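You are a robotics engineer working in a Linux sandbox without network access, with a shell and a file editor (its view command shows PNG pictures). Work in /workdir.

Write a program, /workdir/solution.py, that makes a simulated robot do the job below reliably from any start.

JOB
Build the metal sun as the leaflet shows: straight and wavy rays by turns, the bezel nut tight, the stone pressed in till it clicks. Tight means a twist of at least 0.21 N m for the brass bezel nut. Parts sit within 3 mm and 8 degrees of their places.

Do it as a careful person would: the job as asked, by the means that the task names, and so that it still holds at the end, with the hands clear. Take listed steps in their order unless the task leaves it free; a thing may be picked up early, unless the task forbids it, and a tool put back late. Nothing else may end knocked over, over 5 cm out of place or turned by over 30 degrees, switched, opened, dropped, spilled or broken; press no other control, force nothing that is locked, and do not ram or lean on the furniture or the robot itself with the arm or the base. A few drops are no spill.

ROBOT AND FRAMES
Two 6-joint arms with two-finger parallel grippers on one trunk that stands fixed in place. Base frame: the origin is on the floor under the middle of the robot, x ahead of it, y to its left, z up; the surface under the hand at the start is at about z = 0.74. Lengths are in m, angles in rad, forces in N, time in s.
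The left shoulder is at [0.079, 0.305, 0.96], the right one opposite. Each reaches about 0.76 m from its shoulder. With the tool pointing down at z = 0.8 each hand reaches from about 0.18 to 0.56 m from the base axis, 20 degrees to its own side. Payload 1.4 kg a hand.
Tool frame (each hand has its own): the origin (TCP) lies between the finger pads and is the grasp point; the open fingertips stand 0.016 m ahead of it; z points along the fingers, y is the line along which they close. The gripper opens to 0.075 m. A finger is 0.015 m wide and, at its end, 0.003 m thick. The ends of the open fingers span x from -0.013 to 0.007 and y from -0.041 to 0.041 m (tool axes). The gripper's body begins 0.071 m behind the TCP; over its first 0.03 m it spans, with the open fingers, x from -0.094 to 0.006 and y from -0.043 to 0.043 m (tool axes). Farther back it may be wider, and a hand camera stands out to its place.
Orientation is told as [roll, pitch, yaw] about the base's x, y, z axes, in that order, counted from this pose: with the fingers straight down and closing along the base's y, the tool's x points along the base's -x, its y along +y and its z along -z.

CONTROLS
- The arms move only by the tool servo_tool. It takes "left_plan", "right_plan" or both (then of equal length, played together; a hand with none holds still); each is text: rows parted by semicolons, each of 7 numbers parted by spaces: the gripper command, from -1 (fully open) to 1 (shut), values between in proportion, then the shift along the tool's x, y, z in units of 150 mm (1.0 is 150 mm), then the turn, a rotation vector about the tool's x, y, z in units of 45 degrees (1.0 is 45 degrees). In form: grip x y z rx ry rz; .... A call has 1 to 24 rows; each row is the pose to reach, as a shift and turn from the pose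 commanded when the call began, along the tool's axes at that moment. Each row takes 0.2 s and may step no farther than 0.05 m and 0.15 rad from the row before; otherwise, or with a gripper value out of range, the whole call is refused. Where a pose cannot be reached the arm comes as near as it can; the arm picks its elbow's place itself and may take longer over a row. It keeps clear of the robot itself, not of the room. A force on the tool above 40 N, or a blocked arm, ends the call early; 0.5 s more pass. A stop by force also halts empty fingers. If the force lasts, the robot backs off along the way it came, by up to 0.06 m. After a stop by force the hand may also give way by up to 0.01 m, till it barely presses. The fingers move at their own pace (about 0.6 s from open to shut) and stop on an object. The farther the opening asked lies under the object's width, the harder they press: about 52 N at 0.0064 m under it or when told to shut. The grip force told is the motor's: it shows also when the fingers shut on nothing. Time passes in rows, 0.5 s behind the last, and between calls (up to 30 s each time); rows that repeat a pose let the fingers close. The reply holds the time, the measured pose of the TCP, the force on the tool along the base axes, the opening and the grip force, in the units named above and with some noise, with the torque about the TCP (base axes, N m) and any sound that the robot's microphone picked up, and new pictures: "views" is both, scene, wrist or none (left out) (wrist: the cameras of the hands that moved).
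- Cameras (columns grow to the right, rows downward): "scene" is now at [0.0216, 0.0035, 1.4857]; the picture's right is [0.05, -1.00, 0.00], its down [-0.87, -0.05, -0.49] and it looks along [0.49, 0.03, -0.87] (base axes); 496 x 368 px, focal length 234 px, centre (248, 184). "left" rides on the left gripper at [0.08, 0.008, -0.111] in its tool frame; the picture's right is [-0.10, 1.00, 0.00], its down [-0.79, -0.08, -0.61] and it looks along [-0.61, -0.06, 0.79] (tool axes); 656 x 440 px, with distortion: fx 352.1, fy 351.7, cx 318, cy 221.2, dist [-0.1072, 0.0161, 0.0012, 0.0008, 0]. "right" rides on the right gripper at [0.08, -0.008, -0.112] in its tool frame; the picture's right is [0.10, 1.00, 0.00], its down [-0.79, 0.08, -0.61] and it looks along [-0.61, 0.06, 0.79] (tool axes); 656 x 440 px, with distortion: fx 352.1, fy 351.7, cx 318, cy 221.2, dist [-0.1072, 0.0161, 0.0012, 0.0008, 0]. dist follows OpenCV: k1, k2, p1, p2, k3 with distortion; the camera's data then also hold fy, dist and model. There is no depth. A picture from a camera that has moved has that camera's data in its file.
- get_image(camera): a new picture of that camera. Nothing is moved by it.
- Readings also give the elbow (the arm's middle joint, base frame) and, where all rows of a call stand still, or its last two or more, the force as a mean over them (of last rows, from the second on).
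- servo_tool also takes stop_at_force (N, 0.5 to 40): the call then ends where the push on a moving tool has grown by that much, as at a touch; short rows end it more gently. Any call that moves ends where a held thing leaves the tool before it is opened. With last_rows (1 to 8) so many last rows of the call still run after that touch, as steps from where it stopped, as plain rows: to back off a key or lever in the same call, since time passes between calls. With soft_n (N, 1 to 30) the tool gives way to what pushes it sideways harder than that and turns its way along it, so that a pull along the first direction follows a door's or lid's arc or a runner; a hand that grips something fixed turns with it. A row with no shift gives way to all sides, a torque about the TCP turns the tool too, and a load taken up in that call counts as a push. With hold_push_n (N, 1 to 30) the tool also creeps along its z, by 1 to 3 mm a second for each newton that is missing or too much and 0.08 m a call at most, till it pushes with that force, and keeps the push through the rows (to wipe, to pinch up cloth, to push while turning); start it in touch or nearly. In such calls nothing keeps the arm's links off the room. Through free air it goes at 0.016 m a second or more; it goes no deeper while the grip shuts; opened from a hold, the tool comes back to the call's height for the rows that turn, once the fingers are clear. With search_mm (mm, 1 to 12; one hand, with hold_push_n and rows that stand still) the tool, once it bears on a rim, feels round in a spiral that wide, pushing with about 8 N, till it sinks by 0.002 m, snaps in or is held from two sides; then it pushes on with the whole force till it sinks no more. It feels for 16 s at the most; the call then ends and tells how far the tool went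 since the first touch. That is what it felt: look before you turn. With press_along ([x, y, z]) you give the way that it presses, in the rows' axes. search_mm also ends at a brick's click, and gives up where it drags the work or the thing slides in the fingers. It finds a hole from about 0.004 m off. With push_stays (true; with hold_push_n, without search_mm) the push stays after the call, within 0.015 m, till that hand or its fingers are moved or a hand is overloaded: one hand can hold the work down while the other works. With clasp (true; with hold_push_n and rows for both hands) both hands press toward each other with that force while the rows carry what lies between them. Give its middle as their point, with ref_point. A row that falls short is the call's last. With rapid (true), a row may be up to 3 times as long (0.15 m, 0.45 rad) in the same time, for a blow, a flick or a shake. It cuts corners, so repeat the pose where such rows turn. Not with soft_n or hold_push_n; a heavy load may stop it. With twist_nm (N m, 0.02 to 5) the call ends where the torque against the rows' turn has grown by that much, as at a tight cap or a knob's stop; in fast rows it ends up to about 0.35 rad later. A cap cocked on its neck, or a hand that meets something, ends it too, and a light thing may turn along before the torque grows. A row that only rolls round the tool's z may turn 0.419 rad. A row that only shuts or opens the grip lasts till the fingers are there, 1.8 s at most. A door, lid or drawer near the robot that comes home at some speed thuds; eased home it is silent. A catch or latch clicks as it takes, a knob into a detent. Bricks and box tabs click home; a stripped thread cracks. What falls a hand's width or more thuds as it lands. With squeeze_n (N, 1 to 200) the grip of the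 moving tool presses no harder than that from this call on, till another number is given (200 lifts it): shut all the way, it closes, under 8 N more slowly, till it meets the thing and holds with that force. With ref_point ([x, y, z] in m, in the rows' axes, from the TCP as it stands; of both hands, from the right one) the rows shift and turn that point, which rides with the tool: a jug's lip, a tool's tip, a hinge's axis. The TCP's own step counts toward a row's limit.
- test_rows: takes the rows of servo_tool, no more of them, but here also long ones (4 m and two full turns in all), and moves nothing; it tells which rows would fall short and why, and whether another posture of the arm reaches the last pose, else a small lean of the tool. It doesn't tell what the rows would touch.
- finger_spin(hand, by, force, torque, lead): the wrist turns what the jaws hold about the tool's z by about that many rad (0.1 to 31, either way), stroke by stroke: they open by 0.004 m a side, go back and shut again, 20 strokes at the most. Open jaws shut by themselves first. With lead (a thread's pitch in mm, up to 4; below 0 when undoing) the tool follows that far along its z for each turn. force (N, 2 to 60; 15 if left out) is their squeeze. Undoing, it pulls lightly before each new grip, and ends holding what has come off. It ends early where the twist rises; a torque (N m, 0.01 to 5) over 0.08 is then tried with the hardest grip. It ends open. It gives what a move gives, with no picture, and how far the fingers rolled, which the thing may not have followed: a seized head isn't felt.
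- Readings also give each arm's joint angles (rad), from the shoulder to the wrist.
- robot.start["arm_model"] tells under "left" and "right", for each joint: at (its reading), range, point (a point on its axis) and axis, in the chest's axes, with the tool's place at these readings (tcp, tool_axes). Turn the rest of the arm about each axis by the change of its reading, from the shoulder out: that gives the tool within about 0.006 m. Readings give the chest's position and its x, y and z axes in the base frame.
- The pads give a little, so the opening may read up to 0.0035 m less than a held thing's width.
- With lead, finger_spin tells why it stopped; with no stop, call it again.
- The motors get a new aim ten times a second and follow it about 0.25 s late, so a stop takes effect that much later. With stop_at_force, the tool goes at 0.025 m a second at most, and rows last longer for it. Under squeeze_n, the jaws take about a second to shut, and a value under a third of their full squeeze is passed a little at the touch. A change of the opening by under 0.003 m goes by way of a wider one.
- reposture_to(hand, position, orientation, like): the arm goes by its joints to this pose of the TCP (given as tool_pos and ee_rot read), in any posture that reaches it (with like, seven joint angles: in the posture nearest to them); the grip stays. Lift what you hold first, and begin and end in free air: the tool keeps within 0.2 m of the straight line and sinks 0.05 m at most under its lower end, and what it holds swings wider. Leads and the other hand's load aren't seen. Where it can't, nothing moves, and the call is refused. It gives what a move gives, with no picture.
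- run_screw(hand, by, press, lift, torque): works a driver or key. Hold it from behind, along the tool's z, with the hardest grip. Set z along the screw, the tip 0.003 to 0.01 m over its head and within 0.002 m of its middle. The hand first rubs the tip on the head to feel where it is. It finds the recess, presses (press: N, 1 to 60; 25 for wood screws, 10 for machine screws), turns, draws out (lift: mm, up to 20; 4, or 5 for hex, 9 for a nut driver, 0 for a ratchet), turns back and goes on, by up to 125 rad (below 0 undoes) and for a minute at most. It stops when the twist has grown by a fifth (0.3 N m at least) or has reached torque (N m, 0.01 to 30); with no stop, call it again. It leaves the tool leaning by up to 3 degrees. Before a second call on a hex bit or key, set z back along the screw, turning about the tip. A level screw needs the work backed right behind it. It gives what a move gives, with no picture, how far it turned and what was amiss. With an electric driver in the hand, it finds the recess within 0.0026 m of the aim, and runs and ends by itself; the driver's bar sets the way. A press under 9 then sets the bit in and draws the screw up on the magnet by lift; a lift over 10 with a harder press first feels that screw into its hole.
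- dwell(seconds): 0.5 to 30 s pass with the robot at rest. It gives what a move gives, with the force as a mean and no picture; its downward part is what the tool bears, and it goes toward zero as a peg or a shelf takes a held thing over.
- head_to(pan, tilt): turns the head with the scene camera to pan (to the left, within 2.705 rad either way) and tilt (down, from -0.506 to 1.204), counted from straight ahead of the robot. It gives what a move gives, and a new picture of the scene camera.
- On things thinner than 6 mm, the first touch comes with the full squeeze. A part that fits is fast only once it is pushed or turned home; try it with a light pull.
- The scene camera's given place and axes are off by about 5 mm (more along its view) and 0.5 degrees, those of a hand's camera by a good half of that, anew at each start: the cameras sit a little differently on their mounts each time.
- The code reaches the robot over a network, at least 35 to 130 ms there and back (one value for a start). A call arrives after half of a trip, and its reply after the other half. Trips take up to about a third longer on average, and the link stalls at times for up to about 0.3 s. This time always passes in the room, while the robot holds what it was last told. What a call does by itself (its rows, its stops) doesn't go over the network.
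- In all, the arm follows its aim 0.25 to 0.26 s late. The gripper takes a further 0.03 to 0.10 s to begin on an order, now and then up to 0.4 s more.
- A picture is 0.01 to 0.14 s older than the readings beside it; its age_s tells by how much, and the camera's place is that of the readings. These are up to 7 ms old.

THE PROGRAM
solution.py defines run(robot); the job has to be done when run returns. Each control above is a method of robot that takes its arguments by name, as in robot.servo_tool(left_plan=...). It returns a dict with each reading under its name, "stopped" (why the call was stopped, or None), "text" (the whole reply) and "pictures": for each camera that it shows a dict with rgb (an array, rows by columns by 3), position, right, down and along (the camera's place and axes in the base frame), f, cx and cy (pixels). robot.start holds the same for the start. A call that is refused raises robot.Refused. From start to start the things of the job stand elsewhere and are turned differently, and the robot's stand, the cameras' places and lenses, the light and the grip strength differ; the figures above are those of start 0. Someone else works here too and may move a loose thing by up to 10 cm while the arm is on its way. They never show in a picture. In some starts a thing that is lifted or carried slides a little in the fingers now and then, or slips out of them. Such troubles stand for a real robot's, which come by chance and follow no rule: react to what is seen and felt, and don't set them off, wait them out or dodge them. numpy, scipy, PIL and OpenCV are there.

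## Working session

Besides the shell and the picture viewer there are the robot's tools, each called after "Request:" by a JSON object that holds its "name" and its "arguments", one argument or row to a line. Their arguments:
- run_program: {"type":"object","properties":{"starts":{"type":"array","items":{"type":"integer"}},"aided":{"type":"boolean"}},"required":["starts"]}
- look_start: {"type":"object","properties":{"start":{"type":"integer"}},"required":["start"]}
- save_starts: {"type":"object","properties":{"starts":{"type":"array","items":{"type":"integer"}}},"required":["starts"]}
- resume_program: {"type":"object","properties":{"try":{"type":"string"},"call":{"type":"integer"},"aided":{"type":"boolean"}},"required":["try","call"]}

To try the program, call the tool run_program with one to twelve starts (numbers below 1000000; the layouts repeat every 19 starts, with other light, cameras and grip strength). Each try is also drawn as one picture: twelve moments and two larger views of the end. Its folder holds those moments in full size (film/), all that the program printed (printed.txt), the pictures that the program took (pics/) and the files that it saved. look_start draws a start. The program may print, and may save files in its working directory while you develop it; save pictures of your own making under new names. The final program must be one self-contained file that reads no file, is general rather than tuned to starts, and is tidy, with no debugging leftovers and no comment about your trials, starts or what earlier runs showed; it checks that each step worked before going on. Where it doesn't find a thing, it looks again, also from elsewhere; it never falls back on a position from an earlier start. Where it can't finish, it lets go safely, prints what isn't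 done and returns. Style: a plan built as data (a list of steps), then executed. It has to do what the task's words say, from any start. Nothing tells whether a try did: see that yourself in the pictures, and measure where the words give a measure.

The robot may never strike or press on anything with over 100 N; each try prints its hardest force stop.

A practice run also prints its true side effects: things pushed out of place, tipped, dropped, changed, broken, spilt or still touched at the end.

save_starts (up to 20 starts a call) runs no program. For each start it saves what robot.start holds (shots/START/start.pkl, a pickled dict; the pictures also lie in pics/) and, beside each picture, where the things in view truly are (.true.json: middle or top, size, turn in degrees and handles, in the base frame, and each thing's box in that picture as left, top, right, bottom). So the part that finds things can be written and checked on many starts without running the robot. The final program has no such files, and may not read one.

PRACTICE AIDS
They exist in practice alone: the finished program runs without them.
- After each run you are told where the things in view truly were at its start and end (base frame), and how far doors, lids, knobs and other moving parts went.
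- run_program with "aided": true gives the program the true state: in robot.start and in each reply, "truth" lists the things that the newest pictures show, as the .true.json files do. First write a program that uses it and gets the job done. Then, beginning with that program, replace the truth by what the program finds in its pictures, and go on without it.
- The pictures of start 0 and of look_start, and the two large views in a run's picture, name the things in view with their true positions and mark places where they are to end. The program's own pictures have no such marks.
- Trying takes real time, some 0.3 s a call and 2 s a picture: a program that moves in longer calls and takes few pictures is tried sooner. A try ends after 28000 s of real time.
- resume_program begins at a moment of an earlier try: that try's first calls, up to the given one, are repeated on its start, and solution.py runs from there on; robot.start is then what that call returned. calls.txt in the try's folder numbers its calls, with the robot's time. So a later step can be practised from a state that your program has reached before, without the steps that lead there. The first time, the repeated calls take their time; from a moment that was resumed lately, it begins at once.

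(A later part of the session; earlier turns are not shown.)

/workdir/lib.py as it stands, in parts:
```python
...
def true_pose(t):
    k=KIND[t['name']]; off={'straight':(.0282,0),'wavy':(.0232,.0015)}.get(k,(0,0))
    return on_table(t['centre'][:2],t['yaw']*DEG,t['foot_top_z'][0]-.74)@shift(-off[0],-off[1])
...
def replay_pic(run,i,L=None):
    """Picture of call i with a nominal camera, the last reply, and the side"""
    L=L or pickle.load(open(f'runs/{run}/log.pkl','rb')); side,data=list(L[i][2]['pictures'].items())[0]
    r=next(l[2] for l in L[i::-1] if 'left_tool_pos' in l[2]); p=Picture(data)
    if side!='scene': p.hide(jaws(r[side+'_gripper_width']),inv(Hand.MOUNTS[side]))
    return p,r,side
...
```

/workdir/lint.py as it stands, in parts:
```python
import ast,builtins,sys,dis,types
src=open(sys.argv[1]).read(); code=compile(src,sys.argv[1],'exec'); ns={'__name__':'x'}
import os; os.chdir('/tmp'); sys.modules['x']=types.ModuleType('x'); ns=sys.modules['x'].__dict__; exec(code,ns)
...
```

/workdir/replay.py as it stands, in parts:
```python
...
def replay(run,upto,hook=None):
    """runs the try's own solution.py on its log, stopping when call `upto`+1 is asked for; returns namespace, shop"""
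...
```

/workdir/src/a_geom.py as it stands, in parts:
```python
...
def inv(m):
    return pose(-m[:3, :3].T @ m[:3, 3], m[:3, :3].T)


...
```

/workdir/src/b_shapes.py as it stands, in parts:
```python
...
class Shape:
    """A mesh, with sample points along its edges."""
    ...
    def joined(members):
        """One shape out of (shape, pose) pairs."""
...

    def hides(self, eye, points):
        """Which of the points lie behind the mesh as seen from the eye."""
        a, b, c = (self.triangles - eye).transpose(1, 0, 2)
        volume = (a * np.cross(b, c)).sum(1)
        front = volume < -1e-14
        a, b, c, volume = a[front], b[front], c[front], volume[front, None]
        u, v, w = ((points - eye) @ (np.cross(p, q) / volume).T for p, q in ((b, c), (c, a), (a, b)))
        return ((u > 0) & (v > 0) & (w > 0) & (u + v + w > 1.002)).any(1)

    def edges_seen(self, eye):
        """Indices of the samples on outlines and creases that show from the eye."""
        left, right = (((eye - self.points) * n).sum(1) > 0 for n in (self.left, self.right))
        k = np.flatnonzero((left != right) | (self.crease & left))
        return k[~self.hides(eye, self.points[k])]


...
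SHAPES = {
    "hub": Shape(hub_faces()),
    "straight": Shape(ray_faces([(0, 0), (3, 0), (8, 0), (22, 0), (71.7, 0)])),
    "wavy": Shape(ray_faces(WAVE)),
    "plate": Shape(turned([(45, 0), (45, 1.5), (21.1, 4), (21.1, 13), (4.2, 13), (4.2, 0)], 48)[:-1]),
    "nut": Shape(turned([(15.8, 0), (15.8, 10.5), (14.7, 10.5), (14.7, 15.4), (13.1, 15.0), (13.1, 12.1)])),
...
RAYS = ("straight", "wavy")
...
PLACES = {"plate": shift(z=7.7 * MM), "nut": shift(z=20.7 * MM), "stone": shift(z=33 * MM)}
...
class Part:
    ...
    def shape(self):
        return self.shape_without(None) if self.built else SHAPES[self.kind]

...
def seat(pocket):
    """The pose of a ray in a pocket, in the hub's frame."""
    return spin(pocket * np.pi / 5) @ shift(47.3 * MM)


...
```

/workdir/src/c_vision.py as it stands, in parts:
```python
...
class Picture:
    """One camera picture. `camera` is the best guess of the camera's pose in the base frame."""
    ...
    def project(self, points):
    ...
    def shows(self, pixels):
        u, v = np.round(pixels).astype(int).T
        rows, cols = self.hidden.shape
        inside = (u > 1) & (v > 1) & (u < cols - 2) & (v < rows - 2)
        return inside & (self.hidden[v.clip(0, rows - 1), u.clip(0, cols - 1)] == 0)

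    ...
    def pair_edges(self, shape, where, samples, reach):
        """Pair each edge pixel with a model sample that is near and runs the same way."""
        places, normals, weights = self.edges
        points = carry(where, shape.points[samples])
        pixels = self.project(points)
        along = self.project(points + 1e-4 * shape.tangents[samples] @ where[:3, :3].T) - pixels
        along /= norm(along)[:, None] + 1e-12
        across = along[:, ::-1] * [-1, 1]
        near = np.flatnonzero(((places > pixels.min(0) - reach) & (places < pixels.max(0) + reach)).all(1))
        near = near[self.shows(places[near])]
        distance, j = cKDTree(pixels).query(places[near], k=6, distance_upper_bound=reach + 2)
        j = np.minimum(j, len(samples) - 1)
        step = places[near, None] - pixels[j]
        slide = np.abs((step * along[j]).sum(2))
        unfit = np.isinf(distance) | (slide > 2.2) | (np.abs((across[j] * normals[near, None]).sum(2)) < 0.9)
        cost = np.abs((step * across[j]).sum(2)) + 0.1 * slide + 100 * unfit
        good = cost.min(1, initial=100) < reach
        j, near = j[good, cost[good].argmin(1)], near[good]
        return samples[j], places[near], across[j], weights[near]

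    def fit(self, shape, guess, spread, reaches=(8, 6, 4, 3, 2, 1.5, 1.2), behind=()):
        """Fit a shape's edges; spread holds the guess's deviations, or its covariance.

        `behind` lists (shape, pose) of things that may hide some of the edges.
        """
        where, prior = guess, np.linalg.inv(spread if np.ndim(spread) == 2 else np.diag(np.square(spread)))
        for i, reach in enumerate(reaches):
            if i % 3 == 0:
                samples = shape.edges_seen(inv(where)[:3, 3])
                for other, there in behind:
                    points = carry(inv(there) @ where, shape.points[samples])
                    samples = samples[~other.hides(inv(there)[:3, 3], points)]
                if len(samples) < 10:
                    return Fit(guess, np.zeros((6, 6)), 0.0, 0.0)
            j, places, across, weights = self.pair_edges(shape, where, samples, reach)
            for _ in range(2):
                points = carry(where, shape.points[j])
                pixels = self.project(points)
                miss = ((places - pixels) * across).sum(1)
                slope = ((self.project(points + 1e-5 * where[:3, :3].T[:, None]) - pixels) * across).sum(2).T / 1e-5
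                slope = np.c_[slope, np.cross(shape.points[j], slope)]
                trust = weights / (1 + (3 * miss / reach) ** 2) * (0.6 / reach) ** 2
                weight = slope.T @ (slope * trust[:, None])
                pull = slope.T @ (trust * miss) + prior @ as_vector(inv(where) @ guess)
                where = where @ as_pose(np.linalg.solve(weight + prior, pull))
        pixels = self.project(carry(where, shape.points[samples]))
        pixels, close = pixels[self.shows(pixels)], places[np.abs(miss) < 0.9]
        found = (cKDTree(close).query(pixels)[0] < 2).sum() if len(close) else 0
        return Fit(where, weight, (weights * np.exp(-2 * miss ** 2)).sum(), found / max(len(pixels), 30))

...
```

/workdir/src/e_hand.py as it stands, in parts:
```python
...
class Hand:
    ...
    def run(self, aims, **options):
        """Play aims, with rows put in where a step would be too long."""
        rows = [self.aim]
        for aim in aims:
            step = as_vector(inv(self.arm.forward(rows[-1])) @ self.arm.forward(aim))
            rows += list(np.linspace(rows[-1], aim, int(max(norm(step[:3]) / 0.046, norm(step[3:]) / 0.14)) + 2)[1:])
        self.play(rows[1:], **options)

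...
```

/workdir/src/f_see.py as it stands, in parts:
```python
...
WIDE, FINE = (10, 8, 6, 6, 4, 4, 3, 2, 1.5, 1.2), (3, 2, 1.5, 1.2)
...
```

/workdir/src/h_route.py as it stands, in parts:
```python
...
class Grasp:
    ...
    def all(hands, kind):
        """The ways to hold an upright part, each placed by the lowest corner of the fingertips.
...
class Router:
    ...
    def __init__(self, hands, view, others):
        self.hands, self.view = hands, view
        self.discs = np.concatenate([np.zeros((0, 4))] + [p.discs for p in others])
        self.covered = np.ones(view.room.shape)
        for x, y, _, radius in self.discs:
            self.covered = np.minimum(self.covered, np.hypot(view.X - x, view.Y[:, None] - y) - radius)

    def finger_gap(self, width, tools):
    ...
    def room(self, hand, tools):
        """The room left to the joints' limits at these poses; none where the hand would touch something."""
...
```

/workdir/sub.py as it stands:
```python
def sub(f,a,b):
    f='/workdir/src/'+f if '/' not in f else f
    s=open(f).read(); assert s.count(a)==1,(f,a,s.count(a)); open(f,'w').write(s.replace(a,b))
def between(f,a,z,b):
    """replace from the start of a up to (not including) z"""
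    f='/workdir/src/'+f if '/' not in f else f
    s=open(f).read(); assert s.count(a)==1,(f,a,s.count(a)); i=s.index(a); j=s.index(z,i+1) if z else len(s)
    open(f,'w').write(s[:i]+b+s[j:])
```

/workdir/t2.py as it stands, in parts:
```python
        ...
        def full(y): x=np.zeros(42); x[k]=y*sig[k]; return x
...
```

```bash
cd /workdir; tail -15 runs/022_start11/printed.txt; ls runs/022_start11; for s in 5 6 9 11 15 0 3 8 13 14 17 18; do echo "== $s"; awk '/===== set the stone/{f=1} f' runs/022_start$s/dbg.txt | grep -E '^(sits (stone|nut)|sun|MISS|held|  press|# [0-9]+ servo|astray|TROUBLE)' | head -16 | cut -c1-170; done
```

```text
calls.txt
dbg.txt
film
film.png
pics
printed.txt
solution.py
== 5
held stone [ 0.6  0.4  1.2 -0.1  0.5  0. ] 0.83 114 136
sun [-0.9  0.1 -0.2  0.1  0.   0.1] 0.88 3868
MISS [ 0.6  1.  16.4 -0.1  0.9 36.3]
held stone [ 0.4  0.3  1.  -0.1  0.9 -0. ] 0.84 114 131
sun [ 1.6  1.3 -0.3  0.  -0.   0.2] 0.88 4002
MISS [-1.9 -1.1  6.4  0.1  0.2 35.5]
held stone [ 0.5  0.2  1.1 -0.1  1.1  0. ] 0.87 111 136
sun [-0.2 -0.   0.  -0.   0.   0.1] 0.88 3977
MISS [-0.2 -0.   8.3 -0.2  0.2 35.6]
sun [ 0.5 -0.3 -0.  -0.1  0.1 -0.1] 0.86 3311
sits nut [ 0.  -0.   0.7 -0.7 -0.3  0. ] 0.57
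sits stone [-0.7  0.4  1.  -0.1 -0.6  0. ] 0.93
sun [-1.5 -0.5  0.2  0.2  0.1 -0.3] 0.9 3537
sits nut [-0.   0.   1.3 -0.2 -0.5 -0. ] 0.74
sits stone [-1.3  0.4  2.2 -0.6 -0.2 -0. ] 0.96
sun [ 1.6  0.5 -0.2 -0.1 -0.1  0.3] 0.87 3470
== 6
held stone [-1.  -0.5  0.8  0.1 -0.8 -0. ] 0.99 135 161
sun [-0.4 -2.5 -0.3  0.3  0.1  0.3] 0.92 3747
MISS [   3.7    1.4   15.8   -1.2   -1.8 -162.4]
held stone [-1.3 -0.5  1.5  0.2 -1.4 -0. ] 0.97 106 157
sun [ 1.5  1.1 -1.  -0.2  0.  -0.3] 0.9 3737
MISS [  -1.1   -0.9   10.4   -0.5    0.3 -162.7]
held stone [-1.1 -0.5  1.2  0.3 -1.8 -0. ] 0.99 115 170
sun [ 0.3  0.4  0.2  0.   0.  -0.1] 0.92 3849
MISS [  -0.4   -0.2    7.9   -0.9   -0.3 -162.8]
sun [-0.   0.2 -0.1 -0.2  0.2 -0.1] 0.89 3599
sits nut [-0.   0.  -0.8  0.6  0.1 -0. ] 0.82
sits stone [ 0.6 -0.4  3.   0.3  0.6 -0. ] 0.99
sun [-0.8  0.6  0.9  0.3 -0.1  0.2] 0.9 3674
sits nut [ 0.  -0.   0.3  0.4  0.7 -0. ] 0.86
sits stone [ 0.3 -0.5  2.9  0.7 -0.1 -0. ] 0.99
TROUBLE not seated: stone
== 9
held stone [-0.1 -0.3 -0.5 -0.1 -0.   0. ] 0.71 97 100
sun [-0.4 -0.8 -0.9  0.2  0.3 -0. ] 0.87 3285
MISS [ -2.1  -0.9  14.3  -0.1   0.2 126.2]
held stone [-0.4 -1.7 -3.  -0.3  0.  -0. ] 0.69 63 87
sun [1.6 0.7 0.2 0.  0.  0.3] 0.87 3373
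MISS [ -0.6   0.    4.8  -0.1   0.  125.7]
sun [-2.3  0.6  0.1  0.1  0.2 -0.5] 0.9 3352
sits nut [ 0.   0.   1.   0.1 -0.4 -0. ] 0.83
sits stone [ 0.2  0.   1.7  0.1 -0.2 -0. ] 0.92
sun [ 1.1 -1.1  0.6 -0.2 -0.5  0.3] 0.9 3721
sits nut [-0.  -0.   0.7 -0.7  0.6  0. ] 0.93
sits stone [ 0.2  0.3  2.1 -0.3  0.4 -0. ] 0.96
sun [ 0.2  2.7 -1.   0.5  0.3  0.3] 0.92 3798
# 620 servo_tool None {'heard': 'snap'}
  press 4 [1.2, 0.1, 5.5]
  press 8 [0.8, -0.5, 9.1]
== 11
held stone [-0.1 -0.2 -0.6 -0.3  0.   0. ] 0.95 157 164
sun [-0.1 -2.  -0.5 -0.3  0.1  0.2] 0.83 3431
MISS [  3.7   3.9  14.1  -0.9  -1.5 162.1]
held stone [-0.2  0.  -0.3 -0.6  0.1 -0. ] 0.96 144 150
sun [-0.8  0.7 -0.7  0.1  0.1 -0. ] 0.86 3633
MISS [  1.7  -1.    7.4  -0.7  -0.4 161.9]
held stone [-0.1  0.  -0.2 -0.7  0.2 -0. ] 0.95 153 159
sun [-0.   0.3  0.5  0.   0.  -0. ] 0.85 3609
MISS [ -0.5   0.1   8.7   0.2  -0.3 161.8]
sun [-0.6  2.4  1.5 -0.   0.3 -0.3] 0.85 3305
sits nut [-0.  -0.   0.   0.1  0.1 -0. ] 0.63
sits stone [ 1.3 -0.1  1.7 -0.2  0.5  0. ] 0.94
sun [ 0.  -0.2 -0.2  0.1 -0.3  0. ] 0.85 3305
sits nut [-0.  -0.  -0.3 -0.1  0.3 -0. ] 0.8
sits stone [1.4 0.1 1.4 0.3 0.7 0. ] 0.95
== 15
held stone [ 0.1 -0.  -0.1  0.1  0.4 -0. ] 0.91 135 140
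sun [-1.6  0.5  0.5  0.   0.   0.3] 0.93 3993
MISS [   0.7    0.3   14.6    0.3    0.4 -162.2]
held stone [ 0.2 -0.1  0.2  0.1  0.9  0. ] 0.89 110 122
sun [ 0.6 -1.1 -0.7 -0.2  0.2 -0.2] 0.93 4173
MISS [  -1.     0.7    8.4    0.6    0.3 -162.2]
held stone [ 0.4 -0.1  0.7  0.   1.4  0. ] 0.87 113 136
sun [0.3 0.5 0.4 0.1 0.  0. ] 0.93 4155
MISS [   0.1   -0.5    7.7    0.6   -0.1 -162.7]
sun [-0.1  0.1  0.1  0.2 -0.5  0.1] 0.91 3822
sits nut [ 0.  -0.   0.3  0.7  0.2  0. ] 0.95
sits stone [-0.1 -0.5  1.9  0.3  0.2  0. ] 0.94
sun [ 0.2 -0.1 -0.1 -0.2  0.1 -0.1] 0.89 3755
sits nut [ 0.   0.   0.4  0.9 -0.2 -0. ] 0.88
sits stone [-0.2 -0.5  2.2  0.3 -0.3 -0. ] 0.97
sun [ 0.6 -1.  -0.1  0.  -0.1 -0.1] 0.93 3959
== 0
astray? hub 2011 0.81 [ 405. -158.  741.] 0 | 2005 0.81 [ 404. -157.  741.] 0 | 1840 0.80 [ 405. -158.  741.] 0 | 1811 0.79 [ 404. -157.  740.] 0
held stone [-0.5  4.3 -5.2 -0.4  0.4  0. ] 0.86 114 156
sun [ 2.2 -0.3  0.3 -0.4 -0.7 -0.5] 0.74 2447
MISS [   1.4   -2.8    7.5   -0.2    1.5 -162. ]
held stone [-0.   2.4  1.4 -0.6  0.1 -0. ] 0.91 117 150
sun [ 0.3 -1.2 -0.9  0.   0.1  0.1] 0.74 2470
MISS [  -1.5    3.1   15.5   -0.5    0.5 -162.1]
held stone [ 0.   2.5  1.8 -1.2  0.2 -0. ] 0.9 103 151
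sun [ 0.2  0.  -0.5 -0.1 -0.3 -0. ] 0.73 2521
MISS [  -0.    -0.5    9.4   -0.2    0.7 -162.2]
sun [-1.1  1.4  1.4  0.8  1.3 -0.1] 0.76 2404
sits nut [-0.  -0.  -0.  -0.   0.3  0. ] 0.79
sits stone [-0.  -0.1  0.9 -0.2 -0.   0. ] 0.9
sun [ 0.1  1.3 -0.1 -0.5 -0.3 -0.2] 0.9 3504
sits nut [ 0.  -0.   1.1  0.6  0.9 -0. ] 0.87
sits stone [ 0.2 -0.3  2.   0.4  0.4  0. ] 0.96
== 3
held stone [ 1.3  1.   0.1  0.5 -0.5 -0. ] 1.0 150 166
sun [-2.   0.2  0.   0.1  0.   0.3] 0.9 3823
MISS [  1.4  -0.8  14.6  -0.1  -0.  -18.3]
held stone [ 1.2  1.   0.3  0.9 -0.9  0. ] 1.0 138 164
sun [ 1.9 -0.8 -1.1 -0.2  0.1 -0.2] 0.92 4108
MISS [ -1.2   0.4   8.7   0.5  -0.6 -18.5]
held stone [ 1.5  1.1  0.   1.2 -1.1  0. ] 1.0 135 170
sun [-0.7  0.4  0.3  0.   0.  -0. ] 0.91 4019
MISS [  0.9  -0.7   7.1   0.1  -0.2 -18.7]
held stone [ 1.3  1.1  0.3  1.3 -1.2  0. ] 0.99 145 176
sun [-0.1 -0.1  0.3  0.   0.   0. ] 0.91 4017
MISS [ -0.3   0.3   8.2  -0.   -0.2 -18.5]
sun [-0.5  1.6  1.1  0.2 -0.1  0.2] 0.89 3748
sits nut [-0.  -0.   1.   0.9  0.5  0. ] 0.83
sits stone [-0.  -0.3  2.9  0.2  0.5  0. ] 0.95
sun [ 1.2 -1.  -0.6 -0.2 -0.2 -0.2] 0.9 3645
== 8
held stone [ 0.6  0.4  0.2  0.3 -0.6  0. ] 0.99 147 159
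sun [-3.   2.8 -0.2  0.2  0.2  0.3] 0.92 3688
MISS [  0.   -5.5  13.4   0.8   1.  144.7]
held stone [ 0.6  0.5  0.4  0.4 -0.9  0. ] 0.99 152 171
sun [ 2.4 -0.8 -0.7 -0.2 -0.1 -0.2] 0.92 3726
MISS [ -2.4   0.    9.4   0.7  -0.1 143.8]
held stone [ 0.4  0.3  0.8  0.5 -1.1  0. ] 1.0 151 177
sun [-0.3  1.   0.5  0.2 -0.  -0. ] 0.94 3846
MISS [  0.2  -0.8   8.1   0.2  -0.3 143.9]
held stone [ 0.3  0.3  1.   0.6 -1.3  0. ] 1.0 134 172
sun [ 0.5 -0.5  0.  -0.1  0.  -0. ] 0.91 3818
MISS [ -0.2   0.8   8.6   0.2  -0.1 143.7]
held stone [ 0.4  0.3  1.   0.6 -1.4 -0. ] 1.0 150 190
sun [ 0.   0.8  0.2  0.1  0.  -0.1] 0.93 3834
MISS [ -0.3  -0.4   8.1   0.    0.1 143.6]
sun [ 0.3 -1.3 -0.1 -0.1 -0.   0. ] 0.92 3732
== 13
held stone [-0.7  2.4 -0.2  0.6  0.1  0. ] 0.97 161 173
sun [-1.6  0.7 -1.4  0.3  0.4 -0.1] 0.94 4048
MISS [ -1.1  -3.4  14.5   0.3   1.8 162.1]
held stone [-0.8  2.6 -0.4  1.1  0.3  0. ] 0.97 83 170
sun [ 0.4  1.1  0.1 -0.2 -0.   0.2] 0.94 4207
MISS [ -0.9  -1.2   7.6   0.2   0.3 161.6]
held stone [-0.8  2.6 -0.3  1.4  0.4  0. ] 0.97 67 171
sun [ 0.1  0.8  0.1  0.  -0.1  0.1] 0.94 4208
MISS [ -0.2  -1.2   7.    0.1   0.9 161.4]
held stone [-0.9  2.8 -0.6  1.5  0.4  0. ] 0.97 75 161
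sun [-0.1 -0.1  0.   0.   0.  -0. ] 0.93 4195
MISS [  0.5   0.    8.6  -0.2  -0.  161.6]
sun [ 0.4  0.5  0.6 -0.5  0.2  0.1] 0.89 3656
sits nut [ 0.   0.  -0.   0.1 -0.9 -0. ] 0.84
sits stone [-0.5 -0.   1.7  0.4 -0.2 -0. ] 0.88
sun [-0.1 -2.3  0.   0.4 -0.1 -0.4] 0.92 3900
== 14
astray? hub 1723 0.72 [493. 292. 739.] 0 | 1693 0.70 [493. 292. 740.] 0 | 1604 0.68 [492. 291. 738.] 0 | 1597 0.66 [492. 291. 739.] 1
held stone [ 0.1  0.3 -0.5 -0.6  0.2  0. ] 0.99 156 170
sun [ 3.2 -3.1 -1.  -0.5 -0.5  0.9] 0.77 2647
MISS [   1.2    1.9   13.8   -0.     0.9 -110.1]
held stone [ 0.4  0.6  0.1 -0.9  0.1  0. ] 0.94 144 155
sun [-2.   1.4  0.4 -0.2  0.2 -0.2] 0.77 2677
MISS [   2.4   -1.9    7.5    0.     0.2 -110. ]
held stone [ 0.2  0.5 -0.  -1.3  0.2  0. ] 0.98 147 169
sun [-0.3  0.4 -0.1  0.   0.1 -0. ] 0.78 2785
MISS [   0.3   -0.     8.8   -0.3    0.4 -109.7]
sun [ 1.3 -0.8  0.5  0.8  0.8  0.1] 0.75 2407
sits nut [ 0.   0.   0.1 -0.   0.6  0. ] 0.8
sits stone [ 0.7  0.3  2.9 -0.8  0.1  0. ] 0.96
sun [-1.1  1.2  0.7 -0.  -0.4 -0.1] 0.88 3328
sits nut [-0.   0.  -0.  -0.5  1.  -0. ] 0.9
sits stone [ 0.9  0.3  2.8  0.3  0.6 -0. ] 0.95
== 17
astray? hub 1766 0.79 [474. 136. 741.] 0 | 1764 0.79 [473. 137. 740.] 0 | 1630 0.77 [475. 137. 741.] 0 | 1623 0.75 [474. 136. 740.] 1
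held stone [ 0.1  0.1  1.  -0.1  0.7  0. ] 0.99 139 167
sun [ 1.8 -4.6 -1.   0.1  0.3  0.5] 0.74 2538
MISS [   0.8    4.2   15.2    0.8   -0.2 -126.8]
held stone [ 0.4  0.2  1.4 -0.2  1.   0. ] 0.95 120 163
sun [ 0.1  2.3 -0.4 -0.2  0.4 -0.1] 0.72 2473
MISS [  -0.6   -2.9   10.     0.6    0.  -126.8]
held stone [ 0.3  0.1  1.5 -0.3  1.4  0. ] 0.99 129 184
sun [-0.6  0.3  0.6  0.4 -0.1 -0.1] 0.73 2576
MISS [   0.    -0.1    7.2   -0.1   -0.1 -126.7]
sun [-1.4 -3.  -0.2 -0.1 -0.4  0.2] 0.76 2727
sits nut [-0.   0.   0.4  0.1  0.9  0. ] 0.84
sits stone [ 0.5 -0.   2.3 -0.1  0.5 -0. ] 0.86
sun [ 0.4  3.8  0.4  0.1 -0.4 -0.6] 0.9 3649
sits nut [ 0.  -0.   0.2  0.1  0.9 -0. ] 0.83
sits stone [ 0.8 -0.4  2.9  0.6  0.2  0. ] 0.95
== 18
held stone [ 0.1  0.4  0.1 -0.3  0.1  0. ] 0.88 135 137
sun [-1.1  0.1 -0.5  0.   0.4 -0.4] 0.87 3596
MISS [ -0.7  -2.   14.6  -0.2   0.4 126.6]
held stone [ 0.1  0.2 -0.3 -0.6  0.2 -0. ] 0.89 106 112
sun [ 1.8  0.5 -0.7  0.   0.1  0.3] 0.87 3625
MISS [ -0.9  -2.2   9.4  -0.5  -0.1 126. ]
held stone [ 0.1  0.1 -0.5 -0.9  0.3 -0. ] 0.94 113 123
sun [ 0.2 -0.3  0.6 -0.1 -0.  -0.1] 0.89 3700
MISS [ -0.   -0.1   7.   -0.5  -0.2 125.9]
sun [-1.6  0.4  0.4  0.3 -0.3 -0.3] 0.89 3337
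sits nut [-0.  -0.  -1.5 -0.7  0.3 -0. ] 0.83
sits stone [ 0.   0.1  1.7  0.1  0.5 -0. ] 0.68
sun [ 0.6 -0.3  0.3 -0.1  0.   0.2] 0.91 3683
sits nut [-0.   0.  -0.1 -1.  -1.3 -0. ] 0.96
sits stone [-0.3  0.2  2.5  0.2  0.  -0. ] 0.64
sun [ 0.6  1.5 -0.3  0.4  0.2  0.4] 0.91 3672
```

```bash
cd /workdir && tail -12 runs/022_start11/dbg.txt | cut -c1-200; tail -3 runs/022_start11/calls.txt | cut -c1-200; free -m; ls -la runs/022_start5/ runs/022_start8; df -h /workdir | tail -1; awk '/TROUBLE not seated: stone/{f=1} f' runs/022_start6/dbg.txt | head -24 | cut -c1-200
```

```text
sits straight [-0.4 -2.1 -0.5  0.3  0.2  0.8] 0.93
sits wavy [ 1.  -0.2 -0.1 -0.1  0.  -0.1] 0.99
sits straight [-1.1 -0.5 -0.3 -0.4  0.4 -0.7] 0.96
sits wavy [-0.9 -2.3 -0.4  0.2  0.2  0.8] 0.93
sits straight [ 1.   0.2 -0.1  0.2  0.  -0.8] 0.86
sits wavy [-1.3 -1.2 -0.2 -0.1 -0.  -0.2] 0.97
sits straight [ 0.4 -0.9 -0.1 -0.3  0.1  0.8] 0.96
sits wavy [ 0.3 -1.6 -0.5  0.3  0.3  1. ] 0.96
===== press the stone in till it clicks 643
# 645 head_to None {}
survey 2 [8.6 2.3] []
# pic 647
645 1504.3 s head_to
646 1507.8 s servo_tool
647 1507.9 s get_image
               total        used        free      shared  buff/cache   available
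Mem:            3984         349        3219          13         652        3635
Swap:              0           0           0
runs/022_start5/:
total 135236
drwxr-xr-x  4 agent agent      4096 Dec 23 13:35 .
drwxr-xr-x 68 agent agent      4096 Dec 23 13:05 ..
-rw-r--r--  1 agent agent     15376 Jan  1  1970 calls.txt
-rw-r--r--  1 agent agent     39043 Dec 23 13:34 dbg.txt
drwxr-xr-x  2 agent agent      4096 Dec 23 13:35 film
-rw-r--r--  1 agent agent   1488231 Jan  1  1970 film.png
-rw-r--r--  1 agent agent 134490655 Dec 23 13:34 log.pkl
drwxr-xr-x  2 agent agent     12288 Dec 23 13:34 pics
-rw-r--r--  1 agent agent        81 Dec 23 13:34 printed.txt
-rw-r--r--  1 agent agent    104628 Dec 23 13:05 solution.py
-rw-r--r--  1 agent agent   2299460 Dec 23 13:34 states.pkl

runs/022_start8:
total 265196
drwxr-xr-x  4 agent agent      4096 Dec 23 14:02 .
drwxr-xr-x 68 agent agent      4096 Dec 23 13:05 ..
-rw-r--r--  1 agent agent     24858 Jan  1  1970 calls.txt
-rw-r--r--  1 agent agent     56334 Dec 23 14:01 dbg.txt
drwxr-xr-x  2 agent agent      4096 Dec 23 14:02 film
-rw-r--r--  1 agent agent   1415364 Jan  1  1970 film.png
-rw-r--r--  1 agent agent 264543774 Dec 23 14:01 log.pkl
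drwxr-xr-x  2 agent agent     24576 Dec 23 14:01 pics
-rw-r--r--  1 agent agent      1405 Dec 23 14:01 printed.txt
-rw-r--r--  1 agent agent    104628 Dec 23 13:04 solution.py
-rw-r--r--  1 agent agent   5355374 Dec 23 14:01 states.pkl
/dev/vda        252G  8.8G   73G  11% /
TROUBLE not seated: stone
===== set the stone on the bezel 665
# 668 head_to None {}
survey 2 [-10.5  -8.8] ['stone']
# pic 670
# pic 672
astray? stone 17 0.42 [464. 104. 758.] 146 | 16 0.39 [466. 100. 755.] 33 | 16 0.40 [465. 101. 756.] 143 | 14 0.34 [466. 100. 755.] 37
# pic 674
# pic 676
astray? stone 27 0.48 [469. 109. 764.] 142 | 23 0.49 [467. 104. 757.] 32 | 21 0.43 [469. 109. 765.] 145 | 20 0.42 [476. 129. 764.] 146
# pic 678
# pic 680
astray? stone 20 0.42 [466. 108. 764.] 141 | 19 0.37 [467. 102. 757.] 34 | 15 0.39 [467. 111. 771.] 165 | 12 0.38 [472. 147. 758.] 88
TROUBLE not found lying ready: stone
===== set the stone on the bezel 680
# 683 head_to None {}
survey 2 [-10.5  -8.8] ['stone']
# pic 685
# pic 687
astray? stone 18 0.41 [467. 100. 755.] 36 | 17 0.38 [464. 106. 764.] 143 | 16 0.38 [467. 100. 755.] 36 | 14 0.36 [462. 103. 756.] 145
# pic 689
# pic 691
astray? stone 25 0.47 [468. 109. 765.] 146 | 24 0.45 [469. 109. 765.] 143 | 23 0.42 [468. 108. 763.] 143 | 22 0.49 [477. 129. 764.] 145
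# pic 693
```

```bash
cd /workdir && for s in 0 8 14 17; do echo "== $s"; grep -B7 -A12 -m1 "TROUBLE the sun isn't" runs/022_start$s/dbg.txt | cut -c1-170; done
```

```text
== 0
descend [ 4.9 -3.1 -0.7 -0.8 -1.1 -0.1] [  1.  -2.   1.  -1. -16.   0.]
descend [ 1.6 -3.6 -1.4 -0.4  0.4 -0.4] [  4.  -3.   2.  -4. -15.   0.]
descend [ 1.4 -0.8 -0.8 -0.2 -0.2  0.3] [  4.  -3.   1.  -4. -16.   3.]
take r plate 0 0.0 0.0422 0.0433
# pic 573
held plate [ 0.8 -0.3  0.1  0.1 -0.1  0. ] 0.87 623 626
sun [ -2.7  -0.2   1.1   0.2   0.2 -15. ] 0.15 239
TROUBLE the sun isn't where it was
===== put the face plate on 573
put away plate 0 [340. 120. 740.   0.   0. 162.]
# pic 581
measure r plate [345.1 115.6 740.8   0.1   0.1  -0. ] 0.87
# 583 head_to None {}
survey 4 [-3.5 -1.3] ['hub']
# pic 586
# pic 588
astray? hub 1892 0.76 [ 396. -102.  740.] 0 | 1867 0.77 [ 399. -102.  741.] 0 | 1834 0.75 [ 399. -102.  741.] 0 | 1801 0.75 [ 396. -102.  740.] 0
ADOPT hub [ 395.8 -101.8  740.5   -0.1   -0.6  -86.7] 1  
# pic 590
measure r plate [345.1 116.5 739.7   0.3   0.2   0. ] 0.91
== 8
descend [ 2.3  0.   1.9  0.1 -0.2 -0. ] [ 0. -4. 17. -8. -1.  0.]
descend [-1.6  1.  -1.6  0.4  0.3 -0.3] [  0.  -5.  17. -11.  -1.   2.]
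descend [ 0.5 -0.7  0.1  0.1  0.1 -0.3] [ -0. -10.  31. -19.  -1.   3.]
take l wavy 12 0.0 0.02 0.019
# pic 567
held wavy [-1.1  0.3  0.1 -0.  -0.1 -1.8] 0.87 351 353
sun [-6.5 -0.4 -0.5 -0.2  0.3 -0.1] 0.11 175
TROUBLE the sun isn't where it was
===== put a wavy ray into pocket 6 567
put away wavy 0 [460. 380. 740.   0.   0.   0.]
# pic 574
measure l wavy [461.5 376.4 740.9  -0.    0.   -0.4] 0.85
# 576 head_to None {}
survey 6 [-14.3  -7.1] ['hub']
# pic 579
# pic 581
astray? hub 
# pic 584
# pic 586
astray? hub 2410 0.86 [421. 237. 740.] 0 | 2404 0.87 [422. 239. 741.] 0 | 1971 0.80 [421. 238. 740.] 0 | 1962 0.80 [422. 239. 740.] 0
== 14
# pic 662
sun [ 0.5 -0.6  0.2 -0.2  1.  -0.1] 0.79 3174
sits nut [-0.  -0.   0.4  0.5 -0.5 -0. ] 0.82
descend [-0.7  0.1 -0.4 -0.  -0.   0.3] [ 0.  1. -3.  1.  0. -1.]
TWIST [0.13 0.15 0.17 0.22 0.18 0.26 0.25 0.24 0.32 0.3  0.27 0.27] 0.05 [ 6.1  2.2  0.2  1.9 -0.8 18.5]
# pic 683
sun [-2.9 -1.8 -1.6  0.7 -0.1 -9.1] 0.39 833
TROUBLE the sun isn't where it was
===== set the stone on the bezel 683
# 685 head_to None {}
survey 2 [-7.5  1.6] ['hub']
# pic 687
# pic 689
astray? hub 1723 0.72 [493. 292. 739.] 0 | 1693 0.70 [493. 292. 740.] 0 | 1604 0.68 [492. 291. 738.] 0 | 1597 0.66 [492. 291. 739.] 1
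ADOPT hub [493.2 291.7 739.2  -0.8  -0.6 151.2] 1  
# pic 692
measure r stone [ 697.2 -182.1  739.6    0.    -0.1    0.8] 0.91
descend [ 1.8  0.7  4.2  0.  -0.3  0.2] [-0. -1. 15. -8.  1.  1.]
descend [-0.2  0.3 -2.8  0.  -0.2  0.2] [-0. -0.  3.  5.  1.  1.]
descend [-1.5 -0.5 -1.6 -0.1  0.5 -0.2] [-0. -1.  4. -0.  0.  1.]
== 17
sun [-0.1 -0.4  0.  -0.3  0.6 -0.6] 0.81 3253
sits nut [ 0.   0.   1.1  0.1 -0.9  0. ] 0.86
descend [-1.   0.9 -0.4  0.3 -0.2  0.3] [-0.  2. -7.  3. -2. -2.]
descend [ 0.1 -0.2 -0.   0.1  0.   0.2] [-0.  2. -7.  3. -3. -3.]
TWIST [0.08 0.14 0.19 0.21 0.21 0.32 0.24 0.28 0.29 0.32 0.32 0.36] 0.06 [ 5.2  2.7 -0.1  1.7 -1.5 17.4]
# pic 669
sun [-0.6  3.3 -0.8  1.4 -0.3 -3. ] 0.41 1035
TROUBLE the sun isn't where it was
===== set the stone on the bezel 669
# 671 head_to None {}
survey 2 [ 0.4 -2.1] ['hub']
# pic 673
# pic 675
astray? hub 1766 0.79 [474. 136. 741.] 0 | 1764 0.79 [473. 137. 740.] 0 | 1630 0.77 [475. 137. 741.] 0 | 1623 0.75 [474. 136. 740.] 1
ADOPT hub [474.4 136.5 740.6  -0.8   0.9 167.9] 1  
# pic 679
measure r stone [ 485.2 -152.8  738.2   -0.    -0.    -0. ] 0.9
descend [ 2.4 -1.3  0.7 -0.3 -0.3 -0.2] [ 0. -0.  3. -0. -2. -0.]
descend [ 0.6 -1.2 -0.5 -0.2  0.  -0. ] [ 1. -1.  4. -1. -3. -0.]
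descend [-0.1 -2.2  0.2  0.1  0.4 -0.1] [ 3. -2.  6. -6. -2.  1.]
```

```bash
cd /workdir && (dmesg 2>&1 | tail -5); cat /sys/fs/cgroup/memory.events 2>/dev/null; grep -c '# pic' runs/022_start5/dbg.txt; cat > /tmp/p.py <<'E'
import cProfile,pstats,resource,replay,time
t=time.time()
cProfile.run("replay.replay('022_start5',10000)","/tmp/prof")
print(time.time()-t,resource.getrusage(resource.RUSAGE_SELF))
pstats.Stats('/tmp/prof').sort_stats('cumtime').print_stats(45)
E
./py /tmp/p.py 2>&1 | cut -c1-170 | head -70
```

```text
bash: line 194: dmesg: command not found
138
The sun is built: the nut is tightened with 0.34 N m, and the stone has clicked.
190.40181136131287 resource.struct_rusage(ru_utime=253.826218, ru_stime=16.16564, ru_maxrss=663236, ru_ixrss=0, ru_idrss=0, ru_isrss=0, ru_minflt=1406622, ru_majflt=129, 
Wed Dec 23 14:07:05 2026    /tmp/prof

         34151106 function calls (34122107 primitive calls) in 190.357 seconds

   Ordered by: cumulative time
   List reduced from 2256 to 45 due to restriction <45>

   ncalls  tottime  percall  cumtime  percall filename:lineno(function)
    308/1    0.006    0.000  190.372  190.372 {built-in method builtins.exec}
        1    0.000    0.000  190.372  190.372 <string>:1(<module>)
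        1    0.015    0.015  190.372  190.372 /workdir/replay.py:3(replay)
        1    0.000    0.000  189.254  189.254 sol:1989(run)
        1    0.000    0.000  189.254  189.254 sol:1930(run)
        1    0.001    0.001  189.222  189.222 sol:1910(build)
     1651    5.744    0.003  117.571    0.071 sol:473(fit)
       86    0.006    0.000   61.653    0.717 sol:1511(track_sun)
       10    0.000    0.000   54.898    5.490 sol:1764(add_ray)
       14    0.000    0.000   51.320    3.666 sol:1556(check)
       29    0.007    0.000   51.319    1.770 sol:1539(inspect)
    14406   29.263    0.002   46.885    0.003 sol:453(pair_edges)
       17    0.001    0.000   46.496    2.735 sol:1485(survey)
     8770   26.035    0.003   44.264    0.005 sol:224(hides)
     7824    0.997    0.000   42.970    0.005 sol:233(edges_seen)
        1    0.001    0.001   42.470   42.470 sol:1832(tighten_nut)
       13    0.004    0.000   36.263    2.789 sol:1697(line_up)
35691/35053    0.020    0.000   26.729    0.001 {built-in method builtins.max}
       11    0.000    0.000   26.221    2.384 sol:1714(set_in)
       47    0.003    0.000   26.146    0.556 sol:899(measure)
       12    0.000    0.000   24.869    2.072 sol:1725(confirm)
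       18    0.008    0.000   24.255    1.348 sol:1468(overlook)
       47    0.022    0.000   22.828    0.486 sol:876(locate)
       14    0.001    0.000   22.353    1.597 sol:1676(fetch)
  1079587   21.565    0.000   21.565    0.000 {method 'reduce' of 'numpy.ufunc' objects}
       13    0.000    0.000   21.125    1.625 sol:1758(bring)
      130    0.001    0.000   21.078    0.162 sol:1430(seek)
      156    0.001    0.000   19.145    0.123 sol:1419(identify)
        5    0.020    0.004   19.008    3.802 sol:941(find_astray)
       74    0.365    0.005   18.936    0.256 sol:519(search)
       13    0.001    0.000   18.233    1.403 sol:1804(grip_nut)
    35080   15.223    0.000   16.745    0.000 sol:230(<genexpr>)
      234    0.010    0.000   15.181    0.065 sol:1527(seating)
      177    0.003    0.000   13.964    0.079 sol:1376(router)
      177   13.822    0.078   13.961    0.079 sol:1162(__init__)
       55    0.005    0.000   13.462    0.245 sol:1394(look_at)
       31    0.001    0.000   13.219    0.426 sol:1406(measure)
       20    0.003    0.000   12.784    0.639 sol:1569(take)
      138    0.003    0.000   12.199    0.088 /workdir/replay.py:22(lk)
      138    0.006    0.000   12.196    0.088 sol:844(look)
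   166537    0.173    0.000   11.708    0.000 {method 'sum' of 'numpy.ndarray' objects}
       43    0.004    0.000   11.463    0.267 sol:914(measure_held)
        1    0.000    0.000   10.986   10.986 sol:1853(add_stone)
     4887   10.256    0.002   10.256    0.002 {matchTemplate}
```

```bash
cd /workdir && cp -r src src_022 && cat > /tmp/ed.py <<'E'
from sub import *
between('b_shapes.py','''    def hides(self, eye, points):''','''    def edges_seen''','''    def hides(self, eye, points):
        """Which of the points lie behind the mesh as seen from the eye."""
        a, b, c = (self.triangles - eye).transpose(1, 0, 2)
        volume = np.einsum("ij,ij->i", a, np.cross(b, c))
        front = volume < -1e-14
        a, b, c, volume = a[front], b[front], c[front], volume[front, None]
        sides = np.float32([np.cross(p, q) / volume for p, q in ((b, c), (c, a), (a, b))])
        hidden = np.zeros(len(points), bool)
        for i in range(0, len(points), 64):
            u, v, w = sides @ np.float32(points[i:i + 64] - eye).T
            hidden[i:i + 64] = ((np.minimum(np.minimum(u, v), w) > 0) & (u + v + w > 1.002)).any(0)
        return hidden

''')
between('c_vision.py','''        along = self.project(points + 1e-4''','''    def fit(self''','''        along = (self.project(points + 1e-4 * shape.tangents[samples] @ where[:3, :3].T) - pixels) @ [1, 1j]
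        along /= np.abs(along) + 1e-12
        near = np.flatnonzero(((places > pixels.min(0) - reach) & (places < pixels.max(0) + reach)).all(1))
        near = near[self.shows(places[near])]
        distance, j = cKDTree(pixels, balanced_tree=False).query(places[near], k=6, distance_upper_bound=reach + 2)
        j = np.minimum(j, len(samples) - 1)
        step = ((places[near] @ [1, 1j])[:, None] - (pixels @ [1, 1j])[j]) / along[j]
        square = np.abs(((normals[near] @ [1, 1j])[:, None] / along[j]).imag) > 0.9
        cost = np.abs(step.imag) + 0.1 * np.abs(step.real)
        cost[np.isinf(distance) | (np.abs(step.real) > 2.2) | ~square] = 100
        good = cost.min(1, initial=100) < reach
        j, near = j[good, cost[good].argmin(1)], near[good]
        return samples[j], places[near], np.c_[-along[j].imag, along[j].real], weights[near]

''')
sub('c_vision.py',"along /= np.abs(along) + 1e-12","along = np.exp(1j * np.angle(along))")
sub('h_route.py','''        self.covered = np.ones(view.room.shape)
        for x, y, _, radius in self.discs:
            self.covered = np.minimum(self.covered, np.hypot(view.X - x, view.Y[:, None] - y) - radius)
''','''        self.covered = np.full(view.room.shape, 0.1)    # how far each cell lies from the other parts
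        for x, y, _, radius in self.discs:
            rows, cols = (slice(*axis.searchsorted([at - radius - 0.1, at + radius + 0.1]))
                          for axis, at in ((view.Y, y), (view.X, x)))
            window = self.covered[rows, cols]
            np.minimum(window, np.hypot(view.X[cols] - x, view.Y[rows, None] - y) - radius, out=window)
''')
E
./py /tmp/ed.py; cat > /tmp/t.py <<'E'
from lib import *
import lib
old={'__name__':'lib'}
for f in sorted(glob.glob('/workdir/src_022/[a-c]_*.py')): exec(open(f).read(),old)
L=pickle.load(open('runs/022_start5/log.pkl','rb'))
mem=[(SHAPES['hub'],np.eye(4))]+[(SHAPES[RAYS[k%2]],seat(k)) for k in range(10)]+[(SHAPES[k],m) for k,m in PLACES.items()]
sun=Shape.joined(mem); osun=old['Shape'].joined([(old['SHAPES'][k],m) for k,m in [('hub',np.eye(4))]+[(RAYS[k%2],seat(k)) for k in range(10)]+list(PLACES.items())])
eye=np.array([.1,.02,.17]); print(len(sun.points),len(sun.triangles))
for s in sun,osun:
    t=time.time()
    for _ in range(10): k=s.edges_seen(eye)
    print(len(k),(time.time()-t)/10)
i=max(i for i,l in enumerate(L) if l[0]=='get_image'); side,d=list(L[i][2]['pictures'].items())[0]
tr=[t for t in L[i][2]['truth'] if t['name']=='sun hub'][0]
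for P,s in (Picture,sun),(old['Picture'],osun):
    p=P(d); t=time.time()
    for _ in range(3): f=p.fit(s,inv(p.camera)@true_pose(tr),[.004]*3+[.03]*3,WIDE)
    print(f.score,f.share,(time.time()-t)/3)
import cProfile,pstats
p=Picture(d); cProfile.run("for _ in range(10): p.fit(sun,inv(p.camera)@true_pose(tr),[.004]*3+[.03]*3,WIDE)","/tmp/prof"); pstats.Stats('/tmp/prof').sort_stats('tottime').print_stats(8)
E
./py /tmp/t.py | cut -c1-150
```

```text
12611 3058
3649 0.030178427696228027
3649 0.1350421667098999
1212.7242502111035 0.43533026113671275 0.2377474308013916
1212.7242502153736 0.43533026113671275 0.9209899107615153
Wed Dec 23 14:21:16 2026    /tmp/prof

         106413 function calls in 3.362 seconds

   Ordered by: internal time
   List reduced from 142 to 8 due to restriction <8>

   ncalls  tottime  percall  cumtime  percall filename:lineno(function)
       40    1.411    0.035    1.628    0.041 /workdir/src/b_shapes.py:42(hides)
      100    0.947    0.009    1.171    0.012 /workdir/src/c_vision.py:73(pair_edges)
     6170    0.375    0.000    0.375    0.000 {method 'reduce' of 'numpy.ufunc' objects}
       10    0.166    0.017    3.360    0.336 /workdir/src/c_vision.py:92(fit)
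      610    0.131    0.000    0.186    0.000 /workdir/src/c_vision.py:31(project)
      200    0.022    0.000    0.064    0.000 /workdir/src/a_geom.py:78(as_vector)
      310    0.021    0.000    0.022    0.000 /workdir/src/a_geom.py:71(carry)
```

```bash
cd /workdir && cat > tr.sh <<'E'
#!/bin/sh
# tr.sh RUN_S [before] [after]: context of each trouble
grep -v -E '^(descend|# [0-9]+ head_to|sits (straight|wavy).* (0\.[89][0-9]*|1\.0)$)' runs/$1/dbg.txt | awk '/^# pic/{p=$3;next} {printf "%s|%s\n",p,$0}' | grep -B${2:-4} -A${3:-6} TROUBLE | cut -c1-190
E
sh tr.sh 022_start0 5 7; cat pv.py
```

```text
134|MISS [-1.5  0.3  9.   0.2 -0.4 -0. ]
139|held straight [ 0.3 -0.   0.3 -0.   0.1  0.3] 0.87 371 377
139|sun [-0.5  0.6  0.7 -0.  -0.1  0. ] 0.89 157
139|MISS [ 0.6 -1.3  9.4 -0.2  0.   0. ]
139|# 140 servo_tool stopped in row 9 (right hand): the held thing left the tool; the commanded pose is now the measured one {}
139|TROUBLE the straight ray has slipped out of the fingers
139|===== put a straight ray into pocket 1 140
139|survey 12 [-5.4 -3.9] ['straight', 'straight']
149|astray? straight 12 0.26 [ 612. -101.  739.] 2 | 11 0.29 [ 611. -104.  751.] 165 | 9 0.27 [ 603. -112.  756.] 164 | 8 0.25 [ 602. -113.  757.] 88
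153|astray? straight 355 0.90 [ 339. -114.  741.] 1 | 273 0.86 [ 339. -114.  750.] 177 | 270 0.85 [ 338. -111.  749.] 177 | 261 0.87 [ 338. -114.  750.] 176
153|ADOPT straight [ 338.6 -113.5  740.5   -0.7   -2.2  164.9] 2  
153|astray? straight 5 0.19 [ 330. -114.  747.] 1 | 3 0.16 [ 333. -126.  749.] 91
158|astray? straight 16 0.33 [429. 449. 749.] 170 | 14 0.29 [425. 464. 750.] 173 | 13 0.28 [425. 491. 749.] 175 | 9 0.22 [435. 504. 749.] 173
--
486|===== put a wavy ray into pocket 10 486
486|survey 5 [0.3 1.3] []
490|measure l wavy [555.4 103.8 739.6  -0.    0.1   5. ] 0.98
490|take l wavy 24 0.0 0.02 0.0172
490|# 495 servo_tool stopped in row 9 (left hand): the held thing left the tool; the commanded pose is now the measured one {}
490|TROUBLE the wavy ray has slipped out of the fingers
490|===== put a wavy ray into pocket 10 495
490|survey 5 [-4.   0.3] ['wavy']
504|astray? wavy 413 0.94 [521. 122. 740.] 1 | 408 0.93 [518. 122. 739.] 0 | 20 0.32 [566. 116. 752.] 89 | 19 0.30 [560. 114. 749.] 177
504|ADOPT wavy [520.7 122.  740.3  -1.3   0.  -10.8] 1  
506|measure l wavy [519.4 122.  740.1  -0.   -0.  -10.8] 0.92
506|take l wavy 12 0.0 0.02 0.0187
514|measure l wavy [340.1 143.2 740.1  -0.    0.  -24.8] 0.93
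--
562|measure l plate [336.8 144.4 740.   -0.5   0.4 -72.2] 0.92
566|measure r plate [335.5 144.9 738.5   0.2   0.2   0.1] 0.84
566|take r plate 0 0.0 0.0422 0.0433
573|held plate [ 0.8 -0.3  0.1  0.1 -0.1  0. ] 0.87 623 626
573|sun [ -2.7  -0.2   1.1   0.2   0.2 -15. ] 0.15 239
573|TROUBLE the sun isn't where it was
573|===== put the face plate on 573
573|put away plate 0 [340. 120. 740.   0.   0. 162.]
581|measure r plate [345.1 115.6 740.8   0.1   0.1  -0. ] 0.87
581|survey 4 [-3.5 -1.3] ['hub']
588|astray? hub 1892 0.76 [ 396. -102.  740.] 0 | 1867 0.77 [ 399. -102.  741.] 0 | 1834 0.75 [ 399. -102.  741.] 0 | 1801 0.75 [ 396. -102.  740.] 0
588|ADOPT hub [ 395.8 -101.8  740.5   -0.1   -0.6  -86.7] 1  
590|measure r plate [345.1 116.5 739.7   0.3   0.2   0. ] 0.91
590|take r plate 0 0.0 0.0422 0.0433
597|held plate [-1.   0.8 -1.   0.   0.1 -0. ] 0.82 601 623
597|sun [ 0.  -1.3  1.2  0.  -0.2 14.9] 0.15 245
597|TROUBLE the sun isn't where it was
597|===== put the face plate on 597
597|put away plate 0 [340. 100. 740.   0.   0.   0.]
604|measure r plate [345.1  97.  740.4   0.1   0.2  -0.2] 0.87
604|survey 4 [-3.7 -0.9] ['hub']
611|astray? hub 2056 0.77 [ 406. -135.  741.] 0 | 2019 0.76 [ 409. -135.  741.] 1 | 1981 0.75 [ 406. -135.  740.] 0 | 1925 0.73 [ 409. -136.  740.] 1
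611|ADOPT hub [ 406.  -134.7  741.     0.    -0.2  -86.8] 0  
613|measure r plate [344.3  98.1 739.2   0.3   0.2  -0.2] 0.91
613|take r plate 0 0.0 0.0422 0.0421
620|held plate [-0.   0.2 -0.4  0.1  0.1 -0. ] 0.82 558 563
620|sun [ 7.7 -1.9 -0.8  0.2 -0.5 -0.8] 0.26 459
620|TROUBLE the sun isn't where it was
620|===== put the face plate on 620
620|put away plate 0 [ 340. -320.  740.    0.    0.    0.]
627|measure r plate [ 341.  -320.   740.8   -0.     0.2    0.2] 0.9
627|survey 4 [-4.7 -0.7] ['hub']
634|astray? hub 1926 0.77 [ 403. -151.  741.] 0 | 1887 0.75 [ 403. -152.  742.] 0 | 1874 0.76 [ 406. -152.  741.] 1 | 1860 0.75 [ 406. -152.  741.] 1
634|ADOPT hub [ 403.2 -151.4  741.4   -0.4   -0.2  -87.8] 0  
636|measure r plate [ 340.4 -320.4  739.5    0.     0.2    0.2] 0.92
--
806|# 811 servo_tool stopped in row 10 (right hand): the torque grew by the amount asked; the commanded pose is now the measured one {}
815|sun [-0.6 -0.2 -0.1 -0.2 -0.   0.3] 0.85 3523
815|sits nut [-0.  -0.   0.2 -0.8  0.1  0. ] 0.68
815|TWIST [0.06 0.16 0.14 0.19 0.21 0.26 0.26 0.3  0.32 0.31 0.28] 0.05 [ 6.   3.   0.2  1.6 -0.3 15.8]
836|sun [ 2.9  0.  -1.6  0.1  0.7 -3.1] 0.36 817
836|TROUBLE the sun isn't where it was
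836|===== set the stone on the bezel 836
836|survey 2 [-4.7 -0.7] ['hub']
844|astray? hub 2011 0.81 [ 405. -158.  741.] 0 | 2005 0.81 [ 404. -157.  741.] 0 | 1840 0.80 [ 405. -158.  741.] 0 | 1811 0.79 [ 404. -157.  740.] 0
844|ADOPT hub [ 405.1 -157.9  741.    -0.    -0.4 -166.7] 0  
846|measure r stone [ 382.6 -460.5  738.8   -0.1    0.    -0.7] 0.92
846|take r stone 0 0.0 0.026 0.0246
852|held stone [-0.5  4.3 -5.2 -0.4  0.4  0. ] 0.86 114 156
import sys
from lib import *
# pv.py scale cols RUN:callno ...
sc=float(sys.argv[1]); cols=int(sys.argv[2]); ims=[]; cache={}
for a in sys.argv[3:]:
    if ':' in a: run,a=a.split(':')
    if run not in cache: cache[run]=pickle.load(open(sorted(glob.glob(f'runs/{run.replace("_","_start")}'))[-1]+'/log.pkl','rb'))
    L=cache[run]
    im=cv2.resize(list(L[int(a)][2]['pictures'].values())[0]['rgb'],None,fx=sc,fy=sc,interpolation=cv2.INTER_AREA if sc<1 else cv2.INTER_CUBIC); cv2.putText(im,run+':'+a,(3,14),0,.5,(255,0,255),1); ims.append(im)
save(ims,'v/a.png',cols)
```

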